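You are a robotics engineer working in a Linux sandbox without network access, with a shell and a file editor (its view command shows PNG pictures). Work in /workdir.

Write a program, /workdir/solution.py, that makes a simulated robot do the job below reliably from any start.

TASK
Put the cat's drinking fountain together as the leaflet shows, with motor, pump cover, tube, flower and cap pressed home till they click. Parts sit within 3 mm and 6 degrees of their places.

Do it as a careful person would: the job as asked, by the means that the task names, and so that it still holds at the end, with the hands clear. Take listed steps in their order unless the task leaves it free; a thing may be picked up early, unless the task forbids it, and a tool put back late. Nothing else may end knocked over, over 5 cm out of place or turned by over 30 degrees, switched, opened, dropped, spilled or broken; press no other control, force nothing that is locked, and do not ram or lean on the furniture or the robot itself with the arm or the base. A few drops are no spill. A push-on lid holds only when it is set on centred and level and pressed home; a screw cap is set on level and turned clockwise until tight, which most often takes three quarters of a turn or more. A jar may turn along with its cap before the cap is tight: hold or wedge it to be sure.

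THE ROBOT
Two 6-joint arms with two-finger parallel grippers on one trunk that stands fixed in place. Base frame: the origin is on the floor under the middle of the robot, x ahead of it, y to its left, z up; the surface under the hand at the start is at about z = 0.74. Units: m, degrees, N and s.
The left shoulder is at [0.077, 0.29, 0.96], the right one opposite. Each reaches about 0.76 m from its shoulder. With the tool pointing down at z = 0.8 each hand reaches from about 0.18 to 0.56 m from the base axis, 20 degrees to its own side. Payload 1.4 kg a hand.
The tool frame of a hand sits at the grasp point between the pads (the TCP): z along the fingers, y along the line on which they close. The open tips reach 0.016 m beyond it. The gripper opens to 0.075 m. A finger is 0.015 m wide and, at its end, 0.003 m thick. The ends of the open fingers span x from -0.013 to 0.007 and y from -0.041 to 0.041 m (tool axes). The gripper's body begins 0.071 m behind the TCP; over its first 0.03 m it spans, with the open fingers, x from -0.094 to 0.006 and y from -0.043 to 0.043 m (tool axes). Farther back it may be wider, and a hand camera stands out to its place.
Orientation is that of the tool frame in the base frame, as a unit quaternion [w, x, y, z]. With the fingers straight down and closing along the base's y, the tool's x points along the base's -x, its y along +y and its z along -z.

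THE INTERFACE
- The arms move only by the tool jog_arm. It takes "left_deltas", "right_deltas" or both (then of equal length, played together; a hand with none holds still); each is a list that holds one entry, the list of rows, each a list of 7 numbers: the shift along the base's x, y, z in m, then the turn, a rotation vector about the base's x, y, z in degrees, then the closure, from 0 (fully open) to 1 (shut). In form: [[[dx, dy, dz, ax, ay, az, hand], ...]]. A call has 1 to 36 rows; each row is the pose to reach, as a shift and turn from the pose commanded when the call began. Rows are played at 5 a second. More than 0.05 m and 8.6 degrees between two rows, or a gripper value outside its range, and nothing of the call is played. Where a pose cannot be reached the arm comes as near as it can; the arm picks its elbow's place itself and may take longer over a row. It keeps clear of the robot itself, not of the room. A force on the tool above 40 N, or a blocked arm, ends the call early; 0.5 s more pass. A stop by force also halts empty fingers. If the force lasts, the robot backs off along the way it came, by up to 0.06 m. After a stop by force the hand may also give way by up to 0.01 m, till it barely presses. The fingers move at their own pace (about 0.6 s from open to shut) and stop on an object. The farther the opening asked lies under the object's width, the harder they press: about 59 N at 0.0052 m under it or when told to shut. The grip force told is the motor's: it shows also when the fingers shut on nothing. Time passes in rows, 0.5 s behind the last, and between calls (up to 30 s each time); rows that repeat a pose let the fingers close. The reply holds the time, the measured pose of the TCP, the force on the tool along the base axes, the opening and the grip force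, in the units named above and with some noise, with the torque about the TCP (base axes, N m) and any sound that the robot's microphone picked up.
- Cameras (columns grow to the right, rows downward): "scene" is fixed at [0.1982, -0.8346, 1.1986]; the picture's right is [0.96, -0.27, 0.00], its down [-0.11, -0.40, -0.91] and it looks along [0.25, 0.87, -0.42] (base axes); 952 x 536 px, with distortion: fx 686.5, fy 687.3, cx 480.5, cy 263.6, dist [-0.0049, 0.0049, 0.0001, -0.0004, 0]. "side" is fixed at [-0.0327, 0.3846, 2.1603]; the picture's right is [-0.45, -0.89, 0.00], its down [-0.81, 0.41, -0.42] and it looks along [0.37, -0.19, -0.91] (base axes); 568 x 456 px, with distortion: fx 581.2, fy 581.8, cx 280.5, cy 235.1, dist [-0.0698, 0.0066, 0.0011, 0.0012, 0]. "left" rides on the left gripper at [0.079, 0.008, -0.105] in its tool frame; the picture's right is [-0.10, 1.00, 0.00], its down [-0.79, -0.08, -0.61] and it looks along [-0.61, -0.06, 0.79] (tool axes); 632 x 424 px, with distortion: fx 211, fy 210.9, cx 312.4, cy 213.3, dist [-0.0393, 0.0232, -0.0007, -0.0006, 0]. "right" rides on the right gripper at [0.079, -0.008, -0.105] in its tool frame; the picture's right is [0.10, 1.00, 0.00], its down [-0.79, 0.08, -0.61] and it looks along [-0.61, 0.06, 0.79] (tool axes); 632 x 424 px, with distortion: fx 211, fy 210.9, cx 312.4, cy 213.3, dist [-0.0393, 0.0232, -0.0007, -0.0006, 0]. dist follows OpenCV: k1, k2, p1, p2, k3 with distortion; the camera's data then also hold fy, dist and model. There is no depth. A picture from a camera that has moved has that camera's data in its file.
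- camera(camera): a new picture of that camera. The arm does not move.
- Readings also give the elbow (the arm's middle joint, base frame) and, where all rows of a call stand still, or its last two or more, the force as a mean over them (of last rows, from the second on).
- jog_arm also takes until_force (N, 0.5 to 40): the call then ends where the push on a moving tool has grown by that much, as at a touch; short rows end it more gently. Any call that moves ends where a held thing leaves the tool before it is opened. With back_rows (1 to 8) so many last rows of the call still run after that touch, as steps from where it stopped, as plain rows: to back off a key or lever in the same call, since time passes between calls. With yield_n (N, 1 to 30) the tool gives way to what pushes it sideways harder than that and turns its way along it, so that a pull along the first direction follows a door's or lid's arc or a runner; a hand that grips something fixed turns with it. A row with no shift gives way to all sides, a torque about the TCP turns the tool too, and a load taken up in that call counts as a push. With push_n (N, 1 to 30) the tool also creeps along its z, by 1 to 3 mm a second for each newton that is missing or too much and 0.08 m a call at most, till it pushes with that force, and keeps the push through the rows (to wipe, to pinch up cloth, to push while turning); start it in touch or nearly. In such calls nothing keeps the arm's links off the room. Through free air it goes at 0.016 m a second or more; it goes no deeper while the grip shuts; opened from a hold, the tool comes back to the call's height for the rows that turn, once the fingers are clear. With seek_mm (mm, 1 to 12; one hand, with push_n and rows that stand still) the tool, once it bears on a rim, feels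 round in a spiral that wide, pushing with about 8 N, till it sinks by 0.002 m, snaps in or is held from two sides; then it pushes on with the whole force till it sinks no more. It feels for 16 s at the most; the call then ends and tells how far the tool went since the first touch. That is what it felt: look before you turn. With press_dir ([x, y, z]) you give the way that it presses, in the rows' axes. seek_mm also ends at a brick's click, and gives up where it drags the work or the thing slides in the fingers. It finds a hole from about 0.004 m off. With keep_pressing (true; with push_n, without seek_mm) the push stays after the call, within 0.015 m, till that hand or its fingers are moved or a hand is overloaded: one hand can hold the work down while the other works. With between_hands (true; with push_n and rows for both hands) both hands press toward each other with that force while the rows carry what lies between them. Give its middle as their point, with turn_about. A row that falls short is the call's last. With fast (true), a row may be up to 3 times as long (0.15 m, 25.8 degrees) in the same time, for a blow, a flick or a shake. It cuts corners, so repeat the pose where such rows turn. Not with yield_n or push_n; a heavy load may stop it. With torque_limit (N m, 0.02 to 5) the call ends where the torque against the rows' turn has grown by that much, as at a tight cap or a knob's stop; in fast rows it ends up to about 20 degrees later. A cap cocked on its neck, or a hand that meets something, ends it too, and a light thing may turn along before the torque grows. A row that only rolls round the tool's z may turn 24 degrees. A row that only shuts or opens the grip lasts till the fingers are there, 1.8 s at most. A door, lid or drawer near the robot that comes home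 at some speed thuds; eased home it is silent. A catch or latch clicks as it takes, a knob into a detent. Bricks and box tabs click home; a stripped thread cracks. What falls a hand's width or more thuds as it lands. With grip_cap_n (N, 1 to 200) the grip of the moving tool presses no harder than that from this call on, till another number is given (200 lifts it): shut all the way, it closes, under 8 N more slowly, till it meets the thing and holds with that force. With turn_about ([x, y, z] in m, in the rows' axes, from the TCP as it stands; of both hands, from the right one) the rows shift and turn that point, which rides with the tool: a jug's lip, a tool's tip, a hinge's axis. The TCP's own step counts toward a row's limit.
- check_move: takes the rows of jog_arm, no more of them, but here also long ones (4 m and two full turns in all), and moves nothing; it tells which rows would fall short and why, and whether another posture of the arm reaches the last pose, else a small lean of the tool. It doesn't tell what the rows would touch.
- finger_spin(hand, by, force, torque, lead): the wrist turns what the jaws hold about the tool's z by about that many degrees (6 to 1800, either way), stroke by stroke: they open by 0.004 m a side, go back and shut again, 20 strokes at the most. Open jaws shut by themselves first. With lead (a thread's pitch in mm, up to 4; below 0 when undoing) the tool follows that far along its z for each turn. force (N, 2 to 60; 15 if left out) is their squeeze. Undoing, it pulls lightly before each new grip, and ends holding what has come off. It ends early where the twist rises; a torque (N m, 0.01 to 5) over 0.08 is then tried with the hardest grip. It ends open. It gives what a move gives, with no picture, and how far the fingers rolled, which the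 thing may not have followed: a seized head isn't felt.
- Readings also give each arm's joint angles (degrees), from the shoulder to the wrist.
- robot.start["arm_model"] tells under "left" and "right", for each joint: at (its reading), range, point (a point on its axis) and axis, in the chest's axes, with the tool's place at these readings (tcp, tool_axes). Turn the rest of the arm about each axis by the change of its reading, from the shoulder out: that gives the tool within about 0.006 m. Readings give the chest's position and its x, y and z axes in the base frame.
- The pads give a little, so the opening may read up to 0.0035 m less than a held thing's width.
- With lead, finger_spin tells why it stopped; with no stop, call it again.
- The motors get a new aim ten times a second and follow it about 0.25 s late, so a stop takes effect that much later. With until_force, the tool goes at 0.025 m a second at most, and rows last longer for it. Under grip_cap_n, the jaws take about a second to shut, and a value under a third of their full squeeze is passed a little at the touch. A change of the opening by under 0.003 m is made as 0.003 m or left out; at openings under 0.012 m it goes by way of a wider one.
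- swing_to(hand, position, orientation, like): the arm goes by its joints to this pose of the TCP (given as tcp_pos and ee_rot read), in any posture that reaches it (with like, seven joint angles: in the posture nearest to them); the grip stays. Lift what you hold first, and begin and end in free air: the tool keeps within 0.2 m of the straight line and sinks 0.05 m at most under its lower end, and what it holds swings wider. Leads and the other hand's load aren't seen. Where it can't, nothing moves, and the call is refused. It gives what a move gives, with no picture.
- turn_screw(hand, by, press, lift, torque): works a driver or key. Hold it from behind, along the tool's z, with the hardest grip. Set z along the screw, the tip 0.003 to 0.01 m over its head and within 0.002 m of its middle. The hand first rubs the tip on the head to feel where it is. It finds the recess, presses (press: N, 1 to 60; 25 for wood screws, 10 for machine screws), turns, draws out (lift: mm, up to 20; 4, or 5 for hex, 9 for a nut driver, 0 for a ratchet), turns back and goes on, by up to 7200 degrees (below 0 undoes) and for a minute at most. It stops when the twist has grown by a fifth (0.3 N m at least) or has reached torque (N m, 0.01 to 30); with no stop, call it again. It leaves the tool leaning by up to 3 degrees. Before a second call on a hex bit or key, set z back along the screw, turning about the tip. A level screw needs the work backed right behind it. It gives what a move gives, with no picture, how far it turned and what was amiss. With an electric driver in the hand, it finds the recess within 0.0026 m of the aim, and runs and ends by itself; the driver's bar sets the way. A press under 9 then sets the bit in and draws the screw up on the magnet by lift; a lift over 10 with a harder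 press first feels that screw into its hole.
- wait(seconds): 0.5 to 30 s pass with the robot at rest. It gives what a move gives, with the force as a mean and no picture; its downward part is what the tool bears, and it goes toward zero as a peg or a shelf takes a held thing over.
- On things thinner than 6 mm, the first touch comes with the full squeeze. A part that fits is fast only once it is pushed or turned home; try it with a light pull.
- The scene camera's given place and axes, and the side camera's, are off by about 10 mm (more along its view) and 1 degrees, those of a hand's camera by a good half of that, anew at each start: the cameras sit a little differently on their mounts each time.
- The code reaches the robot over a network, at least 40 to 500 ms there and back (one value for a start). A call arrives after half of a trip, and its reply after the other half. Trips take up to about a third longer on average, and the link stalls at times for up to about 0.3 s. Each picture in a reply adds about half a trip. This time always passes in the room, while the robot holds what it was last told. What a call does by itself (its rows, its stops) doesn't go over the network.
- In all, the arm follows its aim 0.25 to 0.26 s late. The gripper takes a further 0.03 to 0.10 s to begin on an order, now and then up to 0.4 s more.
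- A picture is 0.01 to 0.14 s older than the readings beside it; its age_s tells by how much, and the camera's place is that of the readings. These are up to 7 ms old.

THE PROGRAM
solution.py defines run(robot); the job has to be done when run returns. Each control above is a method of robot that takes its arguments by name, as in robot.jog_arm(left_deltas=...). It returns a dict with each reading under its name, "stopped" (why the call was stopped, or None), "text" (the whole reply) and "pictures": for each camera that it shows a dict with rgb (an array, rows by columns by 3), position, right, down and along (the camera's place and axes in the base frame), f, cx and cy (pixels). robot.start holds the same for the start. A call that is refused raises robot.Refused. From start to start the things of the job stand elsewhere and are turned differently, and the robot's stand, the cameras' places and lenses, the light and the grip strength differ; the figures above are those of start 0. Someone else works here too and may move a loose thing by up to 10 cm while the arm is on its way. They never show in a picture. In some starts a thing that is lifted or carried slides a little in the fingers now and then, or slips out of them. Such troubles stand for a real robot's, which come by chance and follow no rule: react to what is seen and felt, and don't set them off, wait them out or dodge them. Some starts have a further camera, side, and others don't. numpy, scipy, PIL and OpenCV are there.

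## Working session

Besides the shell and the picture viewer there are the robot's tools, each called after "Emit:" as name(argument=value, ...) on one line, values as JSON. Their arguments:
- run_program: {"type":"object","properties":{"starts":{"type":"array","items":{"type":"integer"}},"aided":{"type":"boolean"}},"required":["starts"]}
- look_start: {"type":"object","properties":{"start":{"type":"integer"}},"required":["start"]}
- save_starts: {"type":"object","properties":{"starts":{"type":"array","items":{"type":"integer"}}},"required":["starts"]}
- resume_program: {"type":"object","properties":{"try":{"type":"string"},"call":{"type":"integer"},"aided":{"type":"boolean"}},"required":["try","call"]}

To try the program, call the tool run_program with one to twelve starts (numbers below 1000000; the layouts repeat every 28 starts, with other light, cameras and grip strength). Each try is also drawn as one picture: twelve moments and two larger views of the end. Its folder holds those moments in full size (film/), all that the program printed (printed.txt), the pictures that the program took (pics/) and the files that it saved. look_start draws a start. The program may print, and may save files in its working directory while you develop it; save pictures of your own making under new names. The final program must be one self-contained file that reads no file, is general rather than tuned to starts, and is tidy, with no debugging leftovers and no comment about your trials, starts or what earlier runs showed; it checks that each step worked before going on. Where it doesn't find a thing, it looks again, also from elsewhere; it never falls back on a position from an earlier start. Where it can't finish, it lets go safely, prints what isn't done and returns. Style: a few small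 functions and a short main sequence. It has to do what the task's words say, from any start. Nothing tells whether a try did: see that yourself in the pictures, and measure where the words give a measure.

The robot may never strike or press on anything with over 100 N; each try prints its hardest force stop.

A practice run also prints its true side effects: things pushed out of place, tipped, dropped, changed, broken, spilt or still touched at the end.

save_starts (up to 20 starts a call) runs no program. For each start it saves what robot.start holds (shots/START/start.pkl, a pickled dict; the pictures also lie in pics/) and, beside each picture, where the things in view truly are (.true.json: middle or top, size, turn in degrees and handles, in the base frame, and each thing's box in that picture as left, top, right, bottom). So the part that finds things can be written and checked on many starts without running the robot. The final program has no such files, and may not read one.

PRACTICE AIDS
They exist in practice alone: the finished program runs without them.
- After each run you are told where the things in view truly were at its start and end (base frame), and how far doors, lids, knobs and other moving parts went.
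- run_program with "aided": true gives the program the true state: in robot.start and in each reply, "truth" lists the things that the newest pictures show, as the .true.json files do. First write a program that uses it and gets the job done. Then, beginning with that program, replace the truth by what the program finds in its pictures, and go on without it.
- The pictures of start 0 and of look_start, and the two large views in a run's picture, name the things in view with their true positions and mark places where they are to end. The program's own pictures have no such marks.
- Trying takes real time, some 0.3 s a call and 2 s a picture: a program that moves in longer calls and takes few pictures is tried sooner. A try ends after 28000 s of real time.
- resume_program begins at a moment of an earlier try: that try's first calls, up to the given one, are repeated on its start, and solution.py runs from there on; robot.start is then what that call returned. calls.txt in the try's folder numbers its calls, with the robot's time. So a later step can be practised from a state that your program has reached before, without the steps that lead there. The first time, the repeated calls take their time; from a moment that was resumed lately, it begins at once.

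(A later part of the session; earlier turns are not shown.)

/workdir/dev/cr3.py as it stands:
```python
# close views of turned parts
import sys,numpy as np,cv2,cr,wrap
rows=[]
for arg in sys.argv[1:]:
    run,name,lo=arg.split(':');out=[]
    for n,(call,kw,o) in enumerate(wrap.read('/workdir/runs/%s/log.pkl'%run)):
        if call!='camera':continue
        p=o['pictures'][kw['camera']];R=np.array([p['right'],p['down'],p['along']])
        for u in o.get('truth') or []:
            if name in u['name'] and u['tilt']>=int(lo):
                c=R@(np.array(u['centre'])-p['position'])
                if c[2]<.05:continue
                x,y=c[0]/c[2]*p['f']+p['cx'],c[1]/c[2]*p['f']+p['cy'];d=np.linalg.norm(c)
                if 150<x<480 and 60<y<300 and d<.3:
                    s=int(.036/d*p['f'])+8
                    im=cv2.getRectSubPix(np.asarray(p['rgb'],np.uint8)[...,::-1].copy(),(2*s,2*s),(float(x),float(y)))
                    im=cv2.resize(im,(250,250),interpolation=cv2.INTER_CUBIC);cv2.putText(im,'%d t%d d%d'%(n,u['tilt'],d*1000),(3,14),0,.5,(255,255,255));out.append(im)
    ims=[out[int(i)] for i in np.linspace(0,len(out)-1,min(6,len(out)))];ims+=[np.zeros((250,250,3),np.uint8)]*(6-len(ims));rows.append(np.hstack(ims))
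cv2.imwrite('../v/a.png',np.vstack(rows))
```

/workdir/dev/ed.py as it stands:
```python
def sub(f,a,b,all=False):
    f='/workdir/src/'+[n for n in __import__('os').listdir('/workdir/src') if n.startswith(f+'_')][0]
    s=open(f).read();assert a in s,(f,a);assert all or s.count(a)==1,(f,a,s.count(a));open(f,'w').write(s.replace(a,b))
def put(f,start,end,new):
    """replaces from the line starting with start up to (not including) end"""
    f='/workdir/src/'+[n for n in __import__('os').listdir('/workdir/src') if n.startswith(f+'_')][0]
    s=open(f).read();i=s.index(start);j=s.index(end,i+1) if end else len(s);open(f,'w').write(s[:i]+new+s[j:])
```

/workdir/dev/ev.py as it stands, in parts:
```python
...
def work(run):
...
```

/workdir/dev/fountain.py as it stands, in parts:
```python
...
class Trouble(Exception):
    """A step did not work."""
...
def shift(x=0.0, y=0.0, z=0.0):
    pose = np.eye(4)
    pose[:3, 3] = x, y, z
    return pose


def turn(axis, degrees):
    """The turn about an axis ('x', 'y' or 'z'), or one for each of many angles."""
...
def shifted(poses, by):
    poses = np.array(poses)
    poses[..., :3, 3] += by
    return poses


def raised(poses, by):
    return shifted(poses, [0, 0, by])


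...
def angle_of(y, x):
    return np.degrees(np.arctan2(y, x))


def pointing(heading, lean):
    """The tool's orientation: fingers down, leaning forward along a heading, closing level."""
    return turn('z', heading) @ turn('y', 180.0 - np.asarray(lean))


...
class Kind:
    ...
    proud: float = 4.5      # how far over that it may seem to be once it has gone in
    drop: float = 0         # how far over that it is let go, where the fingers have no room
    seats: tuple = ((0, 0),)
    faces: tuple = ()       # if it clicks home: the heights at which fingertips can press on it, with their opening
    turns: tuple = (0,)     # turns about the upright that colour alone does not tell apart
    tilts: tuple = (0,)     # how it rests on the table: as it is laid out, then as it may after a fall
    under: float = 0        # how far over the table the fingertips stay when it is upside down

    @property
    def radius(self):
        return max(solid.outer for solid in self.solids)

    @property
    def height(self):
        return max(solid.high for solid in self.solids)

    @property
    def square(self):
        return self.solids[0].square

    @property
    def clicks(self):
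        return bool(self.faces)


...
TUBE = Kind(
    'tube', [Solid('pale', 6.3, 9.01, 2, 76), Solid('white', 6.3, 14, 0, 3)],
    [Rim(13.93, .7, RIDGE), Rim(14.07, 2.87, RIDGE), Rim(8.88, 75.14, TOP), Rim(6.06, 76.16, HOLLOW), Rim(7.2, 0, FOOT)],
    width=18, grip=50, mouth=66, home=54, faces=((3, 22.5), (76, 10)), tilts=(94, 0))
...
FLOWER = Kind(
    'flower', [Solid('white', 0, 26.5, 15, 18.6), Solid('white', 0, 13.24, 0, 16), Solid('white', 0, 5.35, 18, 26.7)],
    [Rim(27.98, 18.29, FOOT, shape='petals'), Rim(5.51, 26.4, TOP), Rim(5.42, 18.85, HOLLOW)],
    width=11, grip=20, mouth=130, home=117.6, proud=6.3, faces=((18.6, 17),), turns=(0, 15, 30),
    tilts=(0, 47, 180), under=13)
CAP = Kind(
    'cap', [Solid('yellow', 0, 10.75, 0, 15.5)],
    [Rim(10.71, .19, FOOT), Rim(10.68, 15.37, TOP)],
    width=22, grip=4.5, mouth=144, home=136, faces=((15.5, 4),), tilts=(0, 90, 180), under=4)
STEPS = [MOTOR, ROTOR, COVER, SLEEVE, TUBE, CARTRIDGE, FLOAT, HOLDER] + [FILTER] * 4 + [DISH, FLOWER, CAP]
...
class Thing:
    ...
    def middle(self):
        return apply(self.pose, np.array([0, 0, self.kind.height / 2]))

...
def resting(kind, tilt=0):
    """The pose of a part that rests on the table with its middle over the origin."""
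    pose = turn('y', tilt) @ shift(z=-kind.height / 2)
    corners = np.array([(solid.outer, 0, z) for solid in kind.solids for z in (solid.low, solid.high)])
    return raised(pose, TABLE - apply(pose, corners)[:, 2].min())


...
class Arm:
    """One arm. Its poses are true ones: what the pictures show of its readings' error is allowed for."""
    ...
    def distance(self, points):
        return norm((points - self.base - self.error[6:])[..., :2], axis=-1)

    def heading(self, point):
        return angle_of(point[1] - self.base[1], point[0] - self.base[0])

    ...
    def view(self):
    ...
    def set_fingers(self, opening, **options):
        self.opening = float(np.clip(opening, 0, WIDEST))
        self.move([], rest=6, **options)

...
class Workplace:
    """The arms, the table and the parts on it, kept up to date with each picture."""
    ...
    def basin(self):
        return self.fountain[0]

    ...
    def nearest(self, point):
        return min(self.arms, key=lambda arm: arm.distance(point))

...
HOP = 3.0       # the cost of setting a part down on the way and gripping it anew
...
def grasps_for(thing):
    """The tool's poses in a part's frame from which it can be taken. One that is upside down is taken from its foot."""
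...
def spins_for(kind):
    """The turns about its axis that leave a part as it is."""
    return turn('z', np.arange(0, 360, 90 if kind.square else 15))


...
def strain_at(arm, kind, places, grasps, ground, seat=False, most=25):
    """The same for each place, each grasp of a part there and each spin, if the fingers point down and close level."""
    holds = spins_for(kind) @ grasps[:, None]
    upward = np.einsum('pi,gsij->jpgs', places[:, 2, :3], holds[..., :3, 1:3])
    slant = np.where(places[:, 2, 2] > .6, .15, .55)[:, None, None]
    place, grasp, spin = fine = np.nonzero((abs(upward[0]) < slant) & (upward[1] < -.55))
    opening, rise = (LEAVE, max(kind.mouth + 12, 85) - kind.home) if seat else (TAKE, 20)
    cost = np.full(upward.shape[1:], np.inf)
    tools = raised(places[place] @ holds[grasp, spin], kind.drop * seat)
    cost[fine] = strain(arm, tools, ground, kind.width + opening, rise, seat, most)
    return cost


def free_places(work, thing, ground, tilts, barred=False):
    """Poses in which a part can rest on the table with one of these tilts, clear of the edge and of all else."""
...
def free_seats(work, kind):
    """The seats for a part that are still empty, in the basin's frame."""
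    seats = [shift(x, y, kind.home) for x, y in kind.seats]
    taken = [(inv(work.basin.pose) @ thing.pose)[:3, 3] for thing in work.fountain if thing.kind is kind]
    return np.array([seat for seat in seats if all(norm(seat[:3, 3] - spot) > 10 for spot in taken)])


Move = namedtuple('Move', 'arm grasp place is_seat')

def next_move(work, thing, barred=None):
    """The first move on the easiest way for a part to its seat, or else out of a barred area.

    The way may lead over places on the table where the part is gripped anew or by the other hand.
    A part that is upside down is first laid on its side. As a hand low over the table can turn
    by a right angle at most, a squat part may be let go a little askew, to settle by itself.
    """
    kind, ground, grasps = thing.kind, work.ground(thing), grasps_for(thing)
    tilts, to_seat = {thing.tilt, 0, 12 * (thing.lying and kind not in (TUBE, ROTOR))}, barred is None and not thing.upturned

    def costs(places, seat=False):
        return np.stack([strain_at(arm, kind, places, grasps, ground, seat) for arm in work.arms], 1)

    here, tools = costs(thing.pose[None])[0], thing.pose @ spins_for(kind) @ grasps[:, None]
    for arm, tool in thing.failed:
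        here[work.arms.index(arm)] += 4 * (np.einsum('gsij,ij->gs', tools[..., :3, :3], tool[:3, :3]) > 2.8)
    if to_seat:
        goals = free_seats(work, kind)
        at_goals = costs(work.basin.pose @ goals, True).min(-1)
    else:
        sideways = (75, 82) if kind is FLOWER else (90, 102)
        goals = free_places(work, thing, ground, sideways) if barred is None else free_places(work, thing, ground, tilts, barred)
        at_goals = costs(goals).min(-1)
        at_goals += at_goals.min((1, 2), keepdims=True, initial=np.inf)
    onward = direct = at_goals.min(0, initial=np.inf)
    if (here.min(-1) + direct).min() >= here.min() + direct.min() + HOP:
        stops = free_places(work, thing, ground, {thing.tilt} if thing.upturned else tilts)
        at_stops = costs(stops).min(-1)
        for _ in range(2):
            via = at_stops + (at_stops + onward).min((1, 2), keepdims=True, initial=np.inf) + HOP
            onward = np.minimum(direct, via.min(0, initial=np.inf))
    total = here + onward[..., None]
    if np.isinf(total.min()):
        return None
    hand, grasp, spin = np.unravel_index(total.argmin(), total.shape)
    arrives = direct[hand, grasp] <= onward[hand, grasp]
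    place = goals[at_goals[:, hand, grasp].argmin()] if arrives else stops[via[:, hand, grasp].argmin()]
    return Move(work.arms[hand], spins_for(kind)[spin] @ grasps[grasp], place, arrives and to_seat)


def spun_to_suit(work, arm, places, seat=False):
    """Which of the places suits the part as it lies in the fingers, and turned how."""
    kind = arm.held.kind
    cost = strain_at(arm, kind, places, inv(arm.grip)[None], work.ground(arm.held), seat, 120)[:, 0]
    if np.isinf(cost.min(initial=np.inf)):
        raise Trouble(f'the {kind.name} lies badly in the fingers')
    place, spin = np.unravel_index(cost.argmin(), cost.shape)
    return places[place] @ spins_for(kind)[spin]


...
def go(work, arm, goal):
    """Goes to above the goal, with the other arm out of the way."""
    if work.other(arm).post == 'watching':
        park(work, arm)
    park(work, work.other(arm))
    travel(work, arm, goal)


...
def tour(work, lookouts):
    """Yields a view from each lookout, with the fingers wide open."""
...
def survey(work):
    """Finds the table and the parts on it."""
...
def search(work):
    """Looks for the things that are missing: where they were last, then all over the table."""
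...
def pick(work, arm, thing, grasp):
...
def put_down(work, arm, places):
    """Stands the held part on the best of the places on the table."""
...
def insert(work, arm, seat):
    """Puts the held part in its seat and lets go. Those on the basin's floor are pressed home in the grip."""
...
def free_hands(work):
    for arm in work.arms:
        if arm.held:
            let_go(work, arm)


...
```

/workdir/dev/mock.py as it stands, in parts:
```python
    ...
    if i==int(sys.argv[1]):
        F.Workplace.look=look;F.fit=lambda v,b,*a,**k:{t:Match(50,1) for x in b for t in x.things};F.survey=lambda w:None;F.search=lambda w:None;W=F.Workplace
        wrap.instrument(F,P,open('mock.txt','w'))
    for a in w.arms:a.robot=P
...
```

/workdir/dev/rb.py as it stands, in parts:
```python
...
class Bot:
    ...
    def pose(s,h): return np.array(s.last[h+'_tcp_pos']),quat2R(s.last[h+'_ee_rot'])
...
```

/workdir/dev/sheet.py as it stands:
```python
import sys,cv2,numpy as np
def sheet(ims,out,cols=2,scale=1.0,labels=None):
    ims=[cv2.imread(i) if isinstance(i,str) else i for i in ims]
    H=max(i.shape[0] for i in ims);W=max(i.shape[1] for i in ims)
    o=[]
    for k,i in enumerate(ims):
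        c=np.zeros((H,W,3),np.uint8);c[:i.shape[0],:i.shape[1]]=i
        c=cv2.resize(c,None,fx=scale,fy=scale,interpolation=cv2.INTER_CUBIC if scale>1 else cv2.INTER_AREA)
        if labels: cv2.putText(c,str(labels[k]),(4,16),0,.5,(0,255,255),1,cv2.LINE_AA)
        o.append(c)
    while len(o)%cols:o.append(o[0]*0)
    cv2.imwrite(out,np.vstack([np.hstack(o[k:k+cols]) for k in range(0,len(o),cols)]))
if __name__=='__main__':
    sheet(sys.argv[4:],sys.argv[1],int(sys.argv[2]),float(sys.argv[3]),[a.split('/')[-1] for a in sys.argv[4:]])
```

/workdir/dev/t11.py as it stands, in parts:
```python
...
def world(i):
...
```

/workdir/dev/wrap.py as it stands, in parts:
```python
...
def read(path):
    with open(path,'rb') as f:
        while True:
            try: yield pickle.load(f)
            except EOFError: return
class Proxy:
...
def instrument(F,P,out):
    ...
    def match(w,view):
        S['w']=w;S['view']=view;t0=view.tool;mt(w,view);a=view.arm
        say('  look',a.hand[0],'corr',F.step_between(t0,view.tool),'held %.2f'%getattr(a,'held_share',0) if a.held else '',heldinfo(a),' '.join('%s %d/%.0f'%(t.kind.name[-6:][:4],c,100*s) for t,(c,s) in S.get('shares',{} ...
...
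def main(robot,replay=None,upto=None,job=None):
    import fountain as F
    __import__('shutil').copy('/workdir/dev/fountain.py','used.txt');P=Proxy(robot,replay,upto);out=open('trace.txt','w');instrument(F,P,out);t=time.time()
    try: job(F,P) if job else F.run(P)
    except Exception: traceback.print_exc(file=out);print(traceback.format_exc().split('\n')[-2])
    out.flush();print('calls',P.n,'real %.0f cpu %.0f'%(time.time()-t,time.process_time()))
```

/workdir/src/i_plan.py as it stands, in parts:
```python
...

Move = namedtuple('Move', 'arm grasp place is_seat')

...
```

View /workdir/runs/031_start100/film.png

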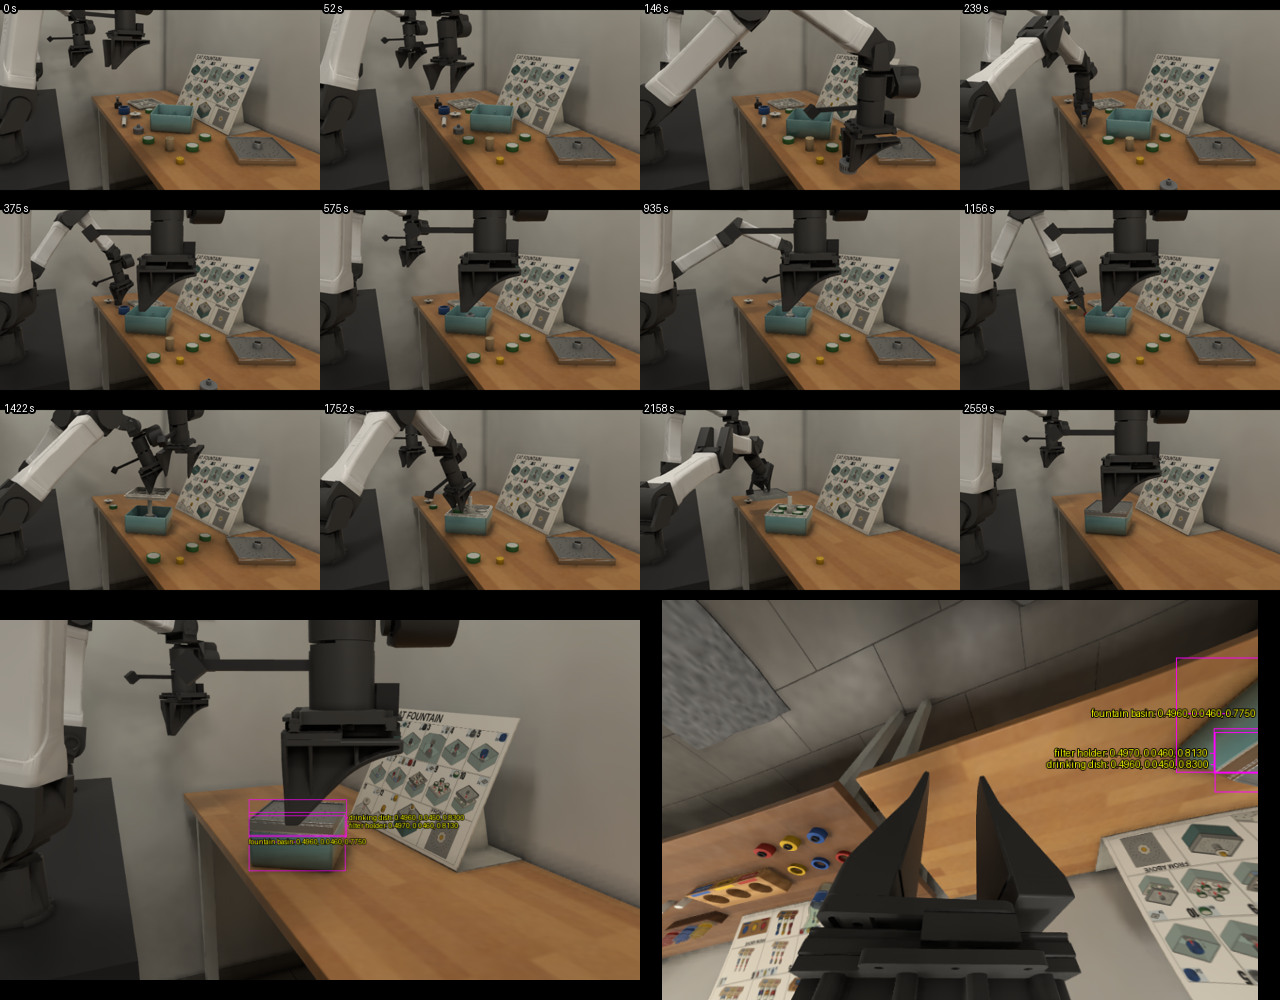

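```bash
cd /workdir/dev; cat > /tmp/e.py <<'E'
from ed import *
sub('b','''    @property
    def square(self):
        return self.solids[0].square
''','''    @property
    def steady(self):
        """By how many degrees it may lean and still be sure to settle on its foot."""
        return .4 * angle_of(max(solid.outer for solid in self.solids if solid.low == 0), self.height / 2)

    @property
    def square(self):
        return self.solids[0].square
''')
put('i','def next_move','def spun_to_suit','''def next_move(work, thing, barred=None):
    """The first move on the easiest way for a part to its seat, or else out of a barred area.

    The way may lead over places on the table where the part is gripped anew or by the other hand.
    A part that has fallen over is stood up first, and one that is upside down is laid on its side before that.
    As a hand low over the table turns by a right angle at most, such a part is let go askew, to settle by itself.
    """
    kind, ground, grasps = thing.kind, work.ground(thing), grasps_for(thing)

    def costs(places, seat=False):
        return np.stack([strain_at(arm, kind, places, grasps, ground, seat) for arm in work.arms], 1)

    here, tools = costs(thing.pose[None])[0], thing.pose @ spins_for(kind) @ grasps[:, None]
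    for arm, tool in thing.failed:
        here[work.arms.index(arm)] += 4 * (np.einsum('gsij,ij->gs', tools[..., :3, :3], tool[:3, :3]) > 2.8)
    tilts, to_seat = {thing.tilt, 0}, barred is None and (thing.tilt == 0 or kind is TUBE)
    if to_seat:
        goals = free_seats(work, kind)
    elif barred is not None:
        goals = free_places(work, thing, ground, tilts, barred)
    elif thing.upturned:
        goals = raised(free_places(work, thing, ground, (76, 84) if kind is FLOWER else (90, 102)), 8)
    else:
        goals = free_places(work, thing, ground, (0, kind.steady))
    at_goals = costs(work.basin.pose @ goals if to_seat else goals, to_seat).min(-1)
    if not to_seat:
        at_goals += at_goals.min((1, 2), keepdims=True, initial=np.inf) + norm(goals[:, None, 2:3, :2], axis=-1) * 4 * thing.lying
    onward = direct = at_goals.min(0, initial=np.inf)
    if (here.min(-1) + direct).min() >= here.min() + direct.min() + HOP:
        stops = free_places(work, thing, ground, tilts if to_seat else {thing.tilt})
        at_stops = costs(stops).min(-1)
        for _ in range(2):
            via = at_stops + (at_stops + onward).min((1, 2), keepdims=True, initial=np.inf) + HOP
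            onward = np.minimum(direct, via.min(0, initial=np.inf))
    total = here + onward[..., None]
    if np.isinf(total.min()):
        return None
    hand, grasp, spin = np.unravel_index(total.argmin(), total.shape)
    arrives = direct[hand, grasp] <= onward[hand, grasp]
    place = goals[at_goals[:, hand, grasp].argmin()] if arrives else stops[via[:, hand, grasp].argmin()]
    return Move(work.arms[hand], spins_for(kind)[spin] @ grasps[grasp], place, arrives and to_seat)


''')
sub('i',"(upward[1] < -.55))","(upward[1] < -.5))")
E
PYTHONPATH=. python /tmp/e.py; timeout 570 python t12.py 0 1
```

```text
0 motor90: r50>0 r20S (3s) | motor180: l45>102 r10>90 r-20>21 r20S (7s) | rotor74: l18>9 l10S (5s) | rotor180: l50>102 r31>74 r-19>0 r20S (11s) | cover90: r40>20 r20S (3s) | cover139: r34>102 r35>20 r20S (6s) | leeve90: l25>24 l10S (4s) | ridge90: r50>0 r20S (4s) | ridge180: r50>102 r-35>0 r20S (4s) | float90: r50>0 r10>0 l10S (5s) | ilter90: r45>27 r10S (3s) | ilter180: r-25>102 r15>90 r-15>27 r10S (8s) | lower47: r32>0 r25S (3s) | lower180: r-40>84 r18>18 r25S (3s) | cap90: r-30>22 r25S (4s) | cap180: r-25>102 r25>90 r-20>22 r25S (8s)
1 motor90: l50>0 l30S (2s) | motor180: l50>102 l-20>21 r15S (3s) | rotor74: l49>0 l30S (4s) | rotor180: l-25>102 l-9>9 r15S (5s) | cover90: l40>20 r10S (3s) | cover139: l30>102 l50>0 l30S (4s) | leeve90: l50>0 l30S (2s) | ridge90: r50>0 r15S (3s) | ridge180: r-25>102 r20>90 l-25>13 l10>0 r15S (9s) | float90: r50>0 r15S (3s) | ilter90: r50>27 r15S (4s) | ilter180: r-20>102 r20>90 l-40>0 r15S (7s) | lower47: r37>0 r15S (3s) | lower180: r-40>84 r8>0 r15S (3s) | cap90: FAIL (4s) | cap180: r-25>102 r20>90 r-20>22 r15S (7s)
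```

```bash
cd /workdir/dev; cat > tl.py <<'E'
# which logged pictures show turned parts
import sys,glob,wrap,collections,numpy as np
from multiprocessing import Pool
def job(d):
    c=collections.Counter()
    for n,(call,kw,o) in enumerate(wrap.read(d+'/log.pkl')):
        if call=='camera':
            for u in o.get('truth') or []:
                if u['name'] in wrap.NAMES and u['tilt']>40 and 'tube' not in u['name'] and u['foot_top_z'][0]<.743:c[u['name'].split()[-1],int(round(u['tilt'],-1))]+=1
    return d[8:],dict(c)
if __name__=='__main__':
    ds=[d[:-8] for d in sorted(glob.glob('../runs/0[23]*/log.pkl'))]
    for d,c in Pool(2).imap(job,ds):
        if c:print(d,c)
E
timeout 570 python tl.py
```

```text
027_start55 {('motor', 90): 9}
028_start58 {('cartridge', 90): 80, ('cartridge', 180): 4}
029_start78 {('float', 180): 105}
029_start79 {('spout', 160): 1, ('spout', 170): 3, ('spout', 180): 28}
030_start63 {('cartridge', 90): 34, ('filter', 90): 21, ('motor', 90): 6, ('motor', 180): 1}
030_start74 {('cartridge', 90): 5, ('cartridge', 180): 75, ('filter', 90): 5, ('spout', 50): 61, ('filter', 180): 56, ('motor', 90): 45, ('rotor', 70): 31}
030_start75 {('cartridge', 90): 5, ('cartridge', 180): 71, ('filter', 90): 5, ('filter', 180): 52, ('motor', 90): 42, ('rotor', 70): 30}
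030_start81 {('cartridge', 90): 6, ('cartridge', 180): 31, ('rotor', 70): 29, ('filter', 90): 5, ('filter', 180): 12}
```

```bash
cd /workdir/dev; cat > /tmp/d.py <<'E'
from t11 import world
from lab import *
i=1;k=CAP;tilt=90
w=world(i);b=w.basin.middle;w.basin.pose=shifted(w.basin.pose,[min(0,480-b[0]),0,0])
for s in STEPS[:STEPS.index(k)]:
    t=next(t for t in w.loose if t.kind is s);w.loose.remove(t);t.pose=w.basin.pose@free_seats(w,s)[0];w.fountain.append(t)
t=w.loose[0];print(t.middle,w.basin.middle)
m=t.middle
for h in range(0,360,30):
    t.pose=shift(*m[:2])@turn('z',h)@resting(k,tilt);g=grasps_for(t)
    here=np.array([strain_at(a,k,t.pose[None],g,w.ground(t))[0] for a in w.arms]).min((0,2))
    mv=next_move(w,t)
    print(h,[l for l,c in zip(range(-120,121,5),here) if np.isfinite(c)],mv is not None)
E
PYTHONPATH=. python /tmp/d.py
```

```text
Traceback (most recent call last):
  File "/tmp/d.py", line 1, in <module>
    from t11 import world
  File "/workdir/dev/t11.py", line 1, in <module>
    from lab import *
  File "/workdir/dev/lab.py", line 4, in <module>
    import numpy as np,cv2
ModuleNotFoundError: No module named 'cv2'
```

```bash
cd /workdir/dev; PYTHONPATH=.:$PYTHONPATH python /tmp/d.py
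```

```text
[ 461.  -224.   747.8] [480.  -98.  774.8]
0 [] False
30 [115, 120] True
60 [] False
90 [-120, -115, -110, -105, -100, -95, 120] True
120 [-120, -115, -110, -105, -100, -95] True
150 [-110, -105, -100, -95] True
180 [] False
210 [-65, -60, -55, -50, -45, -40] True
240 [-60, -55, -50, -45, -40] True
270 [-65, -60, -55, -50, -45, -40, 55, 60, 65, 70, 75, 80, 85] True
300 [55, 60, 65, 70, 75, 80, 85, 90] True
330 [70, 75, 80, 85, 90] True
```

```bash
cd /workdir/dev; cat > /tmp/e.py <<'E'
from ed import *
sub('i','''        at_goals += at_goals.min((1, 2), keepdims=True, initial=np.inf) + norm(goals[:, None, 2:3, :2], axis=-1) * 4 * thing.lying
''','''        at_goals += at_goals.min((1, 2), keepdims=True, initial=np.inf) + 2.5 * (goals[:, None, 2:3, 2] < .999)
''')
E
PYTHONPATH=.:$PYTHONPATH python /tmp/e.py; python cr3.py 030_start74:cartridge:170 030_start74:filter:170 030_start74:spout:40 030_start74:motor:80 030_start74:rotor:60 029_start79:spout:150
```

```text
(no output)
```

View /workdir/v/a.png

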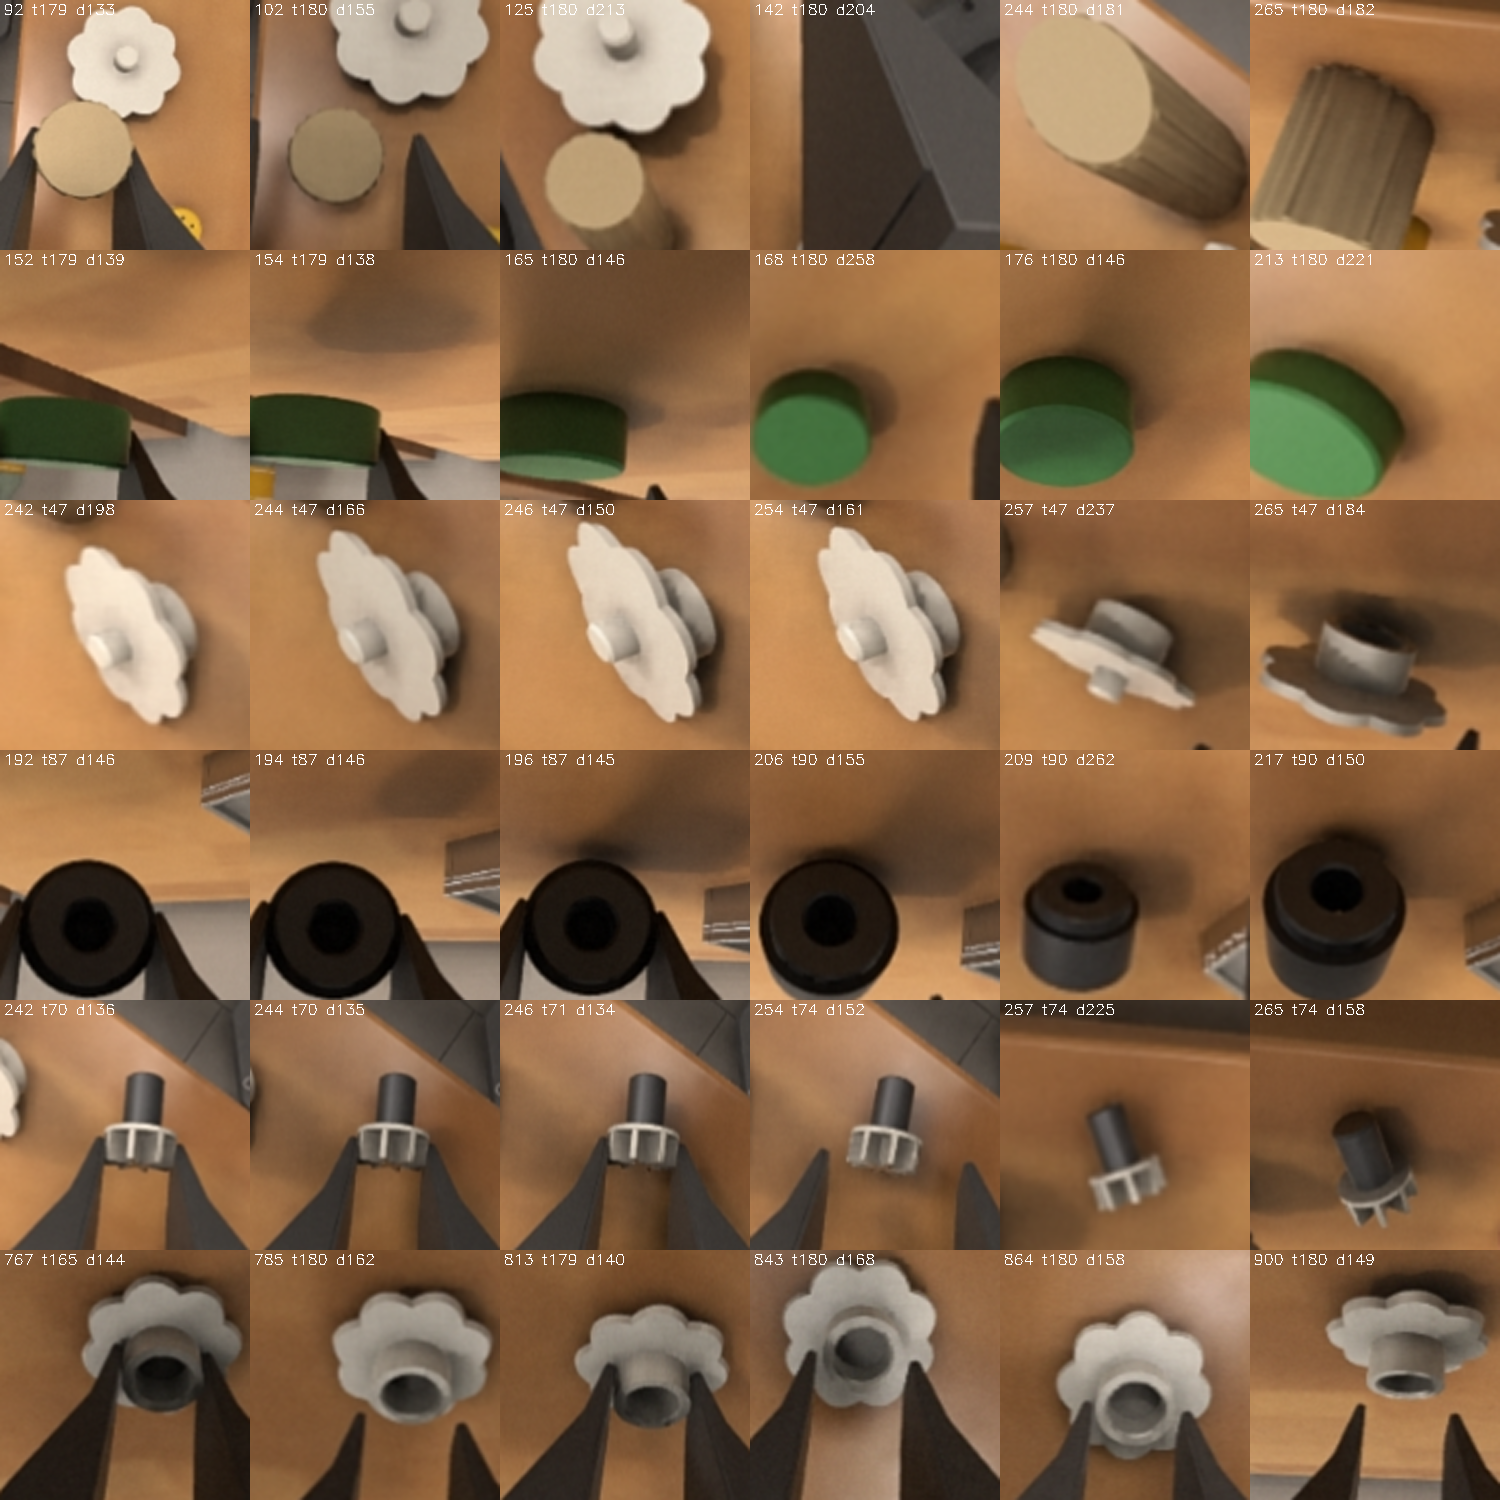

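```bash
cd /workdir/dev; cat sl.py; grep -c "has slipped\|left the tool\|left the" ../runs/02[2-9]*/trace.txt | awk -F: '{s+=$2} END {print s}'; grep -h "LOSE" ../runs/02[2-9]*/trace.txt | cut -c1-130 | head -70
```

```text
import re,glob,numpy as np
for f in sorted(glob.glob('../runs/0*/trace.txt')):
    L=open(f).read().split('\n');n=0
    for i,l in enumerate(L):
        m=re.search(r'#(\d+) PICK +\w+ ([a-z ]+)\[([^]]*)\]',l)
        if m:pk=m;n+=1
        if 'left the tool' in l or 'has slipped' in l:
            p=re.search(r'jog . (\w+) +\[([^]]*)\]',l);ft=re.search(r'foot (\S+) tilt (\S+)',l);row=re.search(r'in row (\d+)',l)
            a=np.array(pk.group(3).split(),float)
            print(f[8:-10],'pick no',n,pk.group(2),'calls after',int(l[1:].split()[0])-int(pk.group(1)),p and p.group(1),'moved',p and (np.array(p.group(2).split(),float)-a).round(),ft and ft.groups(),row and row.group(1))
12
#234 LOSE filter holder [674.9 348.3 753.5] true off [ 2.1 -1.3 -0.5]
#769 LOSE filter [428.  284.  748.4] true off [3.  0.  0.6]
#804 LOSE filter [456.  172.  748.4] true off [2.  6.  0.6]
#913 LOSE dish [468.  214.5 757.6] true off [ 76.  -28.5   2.4]
#982 LOSE dish [554.4 172.8 757.5] true off [ 71.6 -60.8   1.5]
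#1337 LOSE dish [540.  424.  757.5] true off [-1.  -6.   1.5]
#1633 LOSE dish [484.  200.  757.5] true off [ 3.  -5.  -0.5]
#1720 LOSE dish [596.  312.  757.5] true off [  7.  -15.   18.5]
#886 LOSE dish [ 540.  -444.   757.5] true off [-2.  15.   4.5]
#896 LOSE cap [ 527.1 -255.5  747.8] true off [0.9 1.5 0.2]
#1053 LOSE dish [ 596.  -164.   757.5] true off [-3.   8.   5.5]
#1201 LOSE dish [ 568.  -444.   757.5] true off [ 1.  14.   4.5]
#1211 LOSE dish [ 564.4 -441.7  757.5] true off [ 4.6 12.7 -0.5]
#1219 LOSE dish [ 564.1 -441.1  757.5] true off [ 4.9 12.1 -0.5]
#1227 LOSE dish [ 563.9 -441.4  757.5] true off [ 5.1 12.4 -0.5]
#1230 LOSE cap [ 525.9 -257.4  747.7] true off [2.1 3.4 0.3]
#1373 LOSE dish [ 540.  -444.   757.5] true off [-3.  18.   3.5]
#1508 LOSE dish [ 540.  -444.   757.5] true off [ 1.  15.   9.5]
#1518 LOSE dish [ 535.8 -438.6  757.5] true off [ 5.2  9.6 -0.5]
#1526 LOSE dish [ 536.1 -438.3  757.5] true off [ 4.9  9.3 -0.5]
#1534 LOSE dish [ 536.2 -438.6  757.5] true off [ 4.8  9.6 -0.5]
#1679 LOSE dish [ 512.  -444.   757.5] true off [-2.  17.   6.5]
#32 LOSE sleeve [676.1 146.  756. ] true off [-81.1 -27.    0. ]
#626 LOSE cartridge [540. 424. 761.] true off [14. -1.  1.]
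#444 LOSE flower [ 403.3 -188.3  753. ] true off [ 0.7  4.3 -0. ]
#388 LOSE dish [ 601.4 -390.4  757.3] true off [ 3.6  0.4 -0.3]
#745 LOSE cartridge [ 428. -556.  761.] true off [2. 3. 0.]
#302 LOSE cartridge [477.2 -55.7 778.5] true off [  1.8  -0.3 -17.5]
#475 LOSE cartridge [400. 396. 761.] true off [ 0. -4.  1.]
#725 LOSE dish [ 606.7 -414.6  819.6] true off [  3.3  53.6 -62.6]
#39 LOSE motor [382.  216.  848.6] true off [  4.    1.  -88.6]
#868 LOSE dish [427.4 -51.8 816.5] true off [ -0.4  -1.2 -59.5]
#84 LOSE cartridge [371.8 396.8 817.7] true off [ 62.2 -58.8 -63.7]
#284 LOSE tube [452.4 297.5 770.8] true off [ -1.4  -3.5 -18.8]
#546 LOSE filter holder [633.4 305.1 753.3] true off [-83.4  -1.1  -0.3]
#957 LOSE flower [ 512.  -192.   753.4] true off [ 1.  -1.   2.6]
#594 LOSE filter [ 456.  -500.   748.4] true off [5.  2.  0.6]
#885 LOSE dish [ 484.  -556.   757.5] true off [0.  9.  0.5]
#118 LOSE float [399.3 193.6 749. ] true off [-36.3 -75.6  -0. ]
#798 LOSE dish [ 695.9 -436.1  757.1] true off [ -6.9 -15.9  -0.1]
#434 LOSE filter holder [519.1 267.5 863.8] true off [  32.9   -3.5 -110.8]
#623 LOSE filter [ 392.6 -367.8  803.4] true off [-13.6 -44.2 -55.4]
#56 LOSE sleeve [444.4  55.6 756. ] true off [79.6 -8.6  0. ]
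#649 LOSE dish [ 630.  -454.6  820.8] true off [ -2.    1.6 -63.8]
#41 LOSE float [ 414.7 -469.1  805.6] true off [-65.7  64.1 -56.6]
#481 LOSE filter holder [535.  322.9 864.7] true off [  19.    -2.9 -111.7]
#747 LOSE flower [ 441.3 -516.3  808.4] true off [ 28.7  21.3 -53.4]
#364 LOSE cap [ 464.2 -252.1  747.8] true off [-81.2 -31.9   0.2]
#629 LOSE cartridge [484. 536. 761.] true off [ 3. -4.  1.]
#1057 LOSE filter [ 479.  -145.   748.6] true off [ 77.  -13.   -0.6]
```

```bash
cd /workdir/dev; python sl.py | cut -c1-170; ls ../runs/*/trace.txt | wc -l
```

```text
019_start1 pick no 13 filter holder calls after 12 travel moved [-4.  1. 70.] ('57.5/0', '0.1/0') 4
026_start55 pick no 7 cartridge calls after 9 pick moved [-3.  2. 46.] ('19.0/0', '0.3/0') 5
027_start44 pick no 18 dish calls after 15 travel moved [-115. -109.   81.] ('62.0/0', '0.7/0') 18
027_start55 pick no 1 motor calls after 12 travel moved [  8.  33. 107.] ('93.6/-8', '0.7/90') 13
027_start55 pick no 21 dish calls after 16 travel moved [-3.  1. 81.] ('59.5/0', '0.4/0') 5
028_start58 pick no 3 cartridge calls after 12 travel moved [-18. 451.  84.] ('56.8/0', '0.3/72') 36
028_start58 pick no 8 tube calls after 10 pick moved [-24. -10.  25.] ('33.5/-8', '93.9/94') 5
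028_start69 pick no 10 filter holder calls after 12 travel moved [-98.   7. 123.] ('110.6/0', '9.6/0') 11
028_start69 pick no 15 filter calls after 11 travel moved [18. 72. 71.] ('55.5/0', '0.3/0') 9
029_start74 pick no 19 dish calls after 11 travel moved [-3.  3. 85.] ('63.2/0', '1.0/0') 4
029_start78 pick no 2 float calls after 11 travel moved [  38. -473.   71.] ('56.8/0', '0.6/180') 28
029_start79 pick no 12 filter holder calls after 12 travel moved [-104.   -4.  125.] ('111.2/0', '8.4/0') 11
029_start79 pick no 19 flower calls after 13 travel moved [61. 97. 79.] ('55.4/-10', '0.5/160') 10
70
```

```bash
cd /workdir/dev; cat > /tmp/e.py <<'E'
from ed import *
put('i','Move = namedtuple','    onward = direct','''def stations(work, thing, ground, barred):
    """Poses on the table for a part that is to leave a barred area, or else to be turned nearer to upright.

    A hand low over the table turns by a right angle at most. So a part that is upside down is first laid
    on its side, and a part may be let go askew, to settle by itself.
    """
    if barred is not None:
        return free_places(work, thing, ground, {thing.tilt, 0}, barred)
    if thing.upturned:
        return raised(free_places(work, thing, ground, (76, 84) if thing.kind is FLOWER else (90, 102)), 8)
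    return free_places(work, thing, ground, (0, thing.kind.steady))


Move = namedtuple('Move', 'arm grasp place is_seat')


def next_move(work, thing, barred=None):
    """The first move on the easiest way for a part to its seat or its next station.

    The way may lead over places on the table where the part is gripped anew or by the other hand.
    """
    kind, ground, grasps = thing.kind, work.ground(thing), grasps_for(thing)

    def costs(places, seat=False):
        return np.stack([strain_at(arm, kind, places, grasps, ground, seat) for arm in work.arms], 1)

    here, tools = costs(thing.pose[None])[0], thing.pose @ spins_for(kind) @ grasps[:, None]
    for arm, tool in thing.failed:
        here[work.arms.index(arm)] += 4 * (np.einsum('gsij,ij->gs', tools[..., :3, :3], tool[:3, :3]) > 2.8)
    if to_seat := barred is None and (thing.tilt == 0 or kind is TUBE):
        goals = free_seats(work, kind)
        at_goals = costs(work.basin.pose @ goals, True).min(-1)
    else:
        goals = stations(work, thing, ground, barred)
        at_goals = costs(goals).min(-1)
        at_goals += at_goals.min((1, 2), keepdims=True, initial=np.inf) + 2.5 * (goals[:, 2:3, 2:3] < .999)
''')
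sub('i',"tilts if to_seat else {thing.tilt})","{thing.tilt, 0} if to_seat else {thing.tilt})")
E
PYTHONPATH=.:$PYTHONPATH python /tmp/e.py; python -c "import lab"; sed -n '/^def stations/,/^def spun/p' ../src/i_plan.py
cat > exp.py <<'E'
# practice only: turns parts over after the survey, to see and to try how the program rights them
import numpy as np,os
def tip(F,work,thing,tilts,final):
    st,of=F.stations,F.opening_for;kind=thing.kind
    F.stations=lambda w,t,g,b:F.raised(F.free_places(w,t,g,tilts),8)
    try:
        for _ in range(3):
            m=F.next_move(work,thing,False)
            if m is None:raise F.Trouble('no way to tip')
            F.pick(work,m.arm,thing,m.grasp);last=abs(m.place[2,2]-thing.pose[2,2])>.3
            if last and kind in(F.FLOWER,F.COVER,F.ROTOR):F.opening_for=lambda *a:75
            F.put_down(work,m.arm,m.place[None])
            if last:return
    finally:F.stations,F.opening_for=st,of
def upset(F,work,kind,stages):
    thing=min((t for t in work.loose if t.kind is kind),key=lambda t:work.nearest(t.middle).distance(t.middle))
    try:
        for tilts in stages:tip(F,work,thing,tilts,tilts is stages[-1])
    except F.Trouble as e:
        print('upset',kind.name,e);F.free_hands(work)
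    return thing
def photos(F,work,thing):
    arm=work.nearest(thing.middle);lean=np.clip((arm.distance(thing.middle)-400)/8,0,25)
    for roll,back,h in((-50,25,830),(50,25,830),(0,0,820),(0,30,940)):
        try:
            F.go(work,arm,F.shift(*thing.middle[:2],755)@F.pointing(arm.heading(thing.middle),lean)@F.turn('z',roll)@F.shift(back,0,755-h));arm.set_fingers(75)
            work.match(arm.view())
        except F.Trouble as e:print('photo',e)
SIDE,OVER=(78,90),(160,180)
def gather(F,P):
    work=F.Workplace(P);F.survey(work);F.search(work)
    plan=[(F.CAP,[SIDE]),(F.CAP,[OVER]),(F.MOTOR,[SIDE]),(F.MOTOR,[OVER]),(F.COVER,[SIDE]),(F.COVER,[(130,145,170)]),(F.FILTER,[SIDE]),(F.FLOWER,[(50,70)]),(F.FLOWER,[(110,130)]),(F.ROTOR,[(60,74)]),(F.ROTOR,[(165,180)]),(F.CARTRIDGE,[SIDE]),(F.SLEEVE,[SIDE]),(F.FLOAT,[SIDE])]
    for kind,stages in plan:
        if kind in [t.kind for t in work.loose]:photos(F,work,upset(F,work,kind,stages))
    for v in F.tour(work,F.product(work.arms,F.SECOND_TOUR)):pass
E
cat > ../solution.py <<'E'
import sys
sys.path.insert(0,'/workdir/dev')
import wrap,exp
def run(robot): wrap.main(robot,job=exp.gather)
E
cat > /tmp/d.py <<'E'
import sys
src=open('mock.py').read().replace("F.run(P)","__import__('exp').gather(F,P)").replace("W=F.Workplace","W=F.Workplace;F.Arm.view=lambda a:None;F.Workplace.match=lambda w,v:None").replace("        wrap.instrument(F,P,open('mock.txt','w'))","        pass")
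exec(src)
E
PYTHONPATH=.:$PYTHONPATH timeout 500 python /tmp/d.py 1
```

```text
def stations(work, thing, ground, barred):
    """Poses on the table for a part that is to leave a barred area, or else to be turned nearer to upright.

    A hand low over the table turns by a right angle at most. So a part that is upside down is first laid
    on its side, and a part may be let go askew, to settle by itself.
    """
    if barred is not None:
        return free_places(work, thing, ground, {thing.tilt, 0}, barred)
    if thing.upturned:
        return raised(free_places(work, thing, ground, (76, 84) if thing.kind is FLOWER else (90, 102)), 8)
    return free_places(work, thing, ground, (0, thing.kind.steady))


Move = namedtuple('Move', 'arm grasp place is_seat')


def next_move(work, thing, barred=None):
    """The first move on the easiest way for a part to its seat or its next station.

    The way may lead over places on the table where the part is gripped anew or by the other hand.
    """
    kind, ground, grasps = thing.kind, work.ground(thing), grasps_for(thing)

    def costs(places, seat=False):
        return np.stack([strain_at(arm, kind, places, grasps, ground, seat) for arm in work.arms], 1)

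    here, tools = costs(thing.pose[None])[0], thing.pose @ spins_for(kind) @ grasps[:, None]
    for arm, tool in thing.failed:
        here[work.arms.index(arm)] += 4 * (np.einsum('gsij,ij->gs', tools[..., :3, :3], tool[:3, :3]) > 2.8)
    if to_seat := barred is None and (thing.tilt == 0 or kind is TUBE):
        goals = free_seats(work, kind)
        at_goals = costs(work.basin.pose @ goals, True).min(-1)
    else:
        goals = stations(work, thing, ground, barred)
        at_goals = costs(goals).min(-1)
        at_goals += at_goals.min((1, 2), keepdims=True, initial=np.inf) + 2.5 * (goals[:, 2:3, 2:3] < .999)
    onward = direct = at_goals.min(0, initial=np.inf)
    if (here.min(-1) + direct).min() >= here.min() + direct.min() + HOP:
        stops = free_places(work, thing, ground, {thing.tilt, 0} if to_seat else {thing.tilt})
        at_stops = costs(stops).min(-1)
        for _ in range(2):
            via = at_stops + (at_stops + onward).min((1, 2), keepdims=True, initial=np.inf) + HOP
            onward = np.minimum(direct, via.min(0, initial=np.inf))
    total = here + onward[..., None]
    if np.isinf(total.min()):
        return None
    hand, grasp, spin = np.unravel_index(total.argmin(), total.shape)
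    arrives = direct[hand, grasp] <= onward[hand, grasp]
    place = goals[at_goals[:, hand, grasp].argmin()] if arrives else stops[via[:, hand, grasp].argmin()]
    return Move(work.arms[hand], spins_for(kind)[spin] @ grasps[grasp], place, arrives and to_seat)


def spun_to_suit(work, arm, places, seat=False):
upset rotor no way to tip
1 363 calls 21s
```

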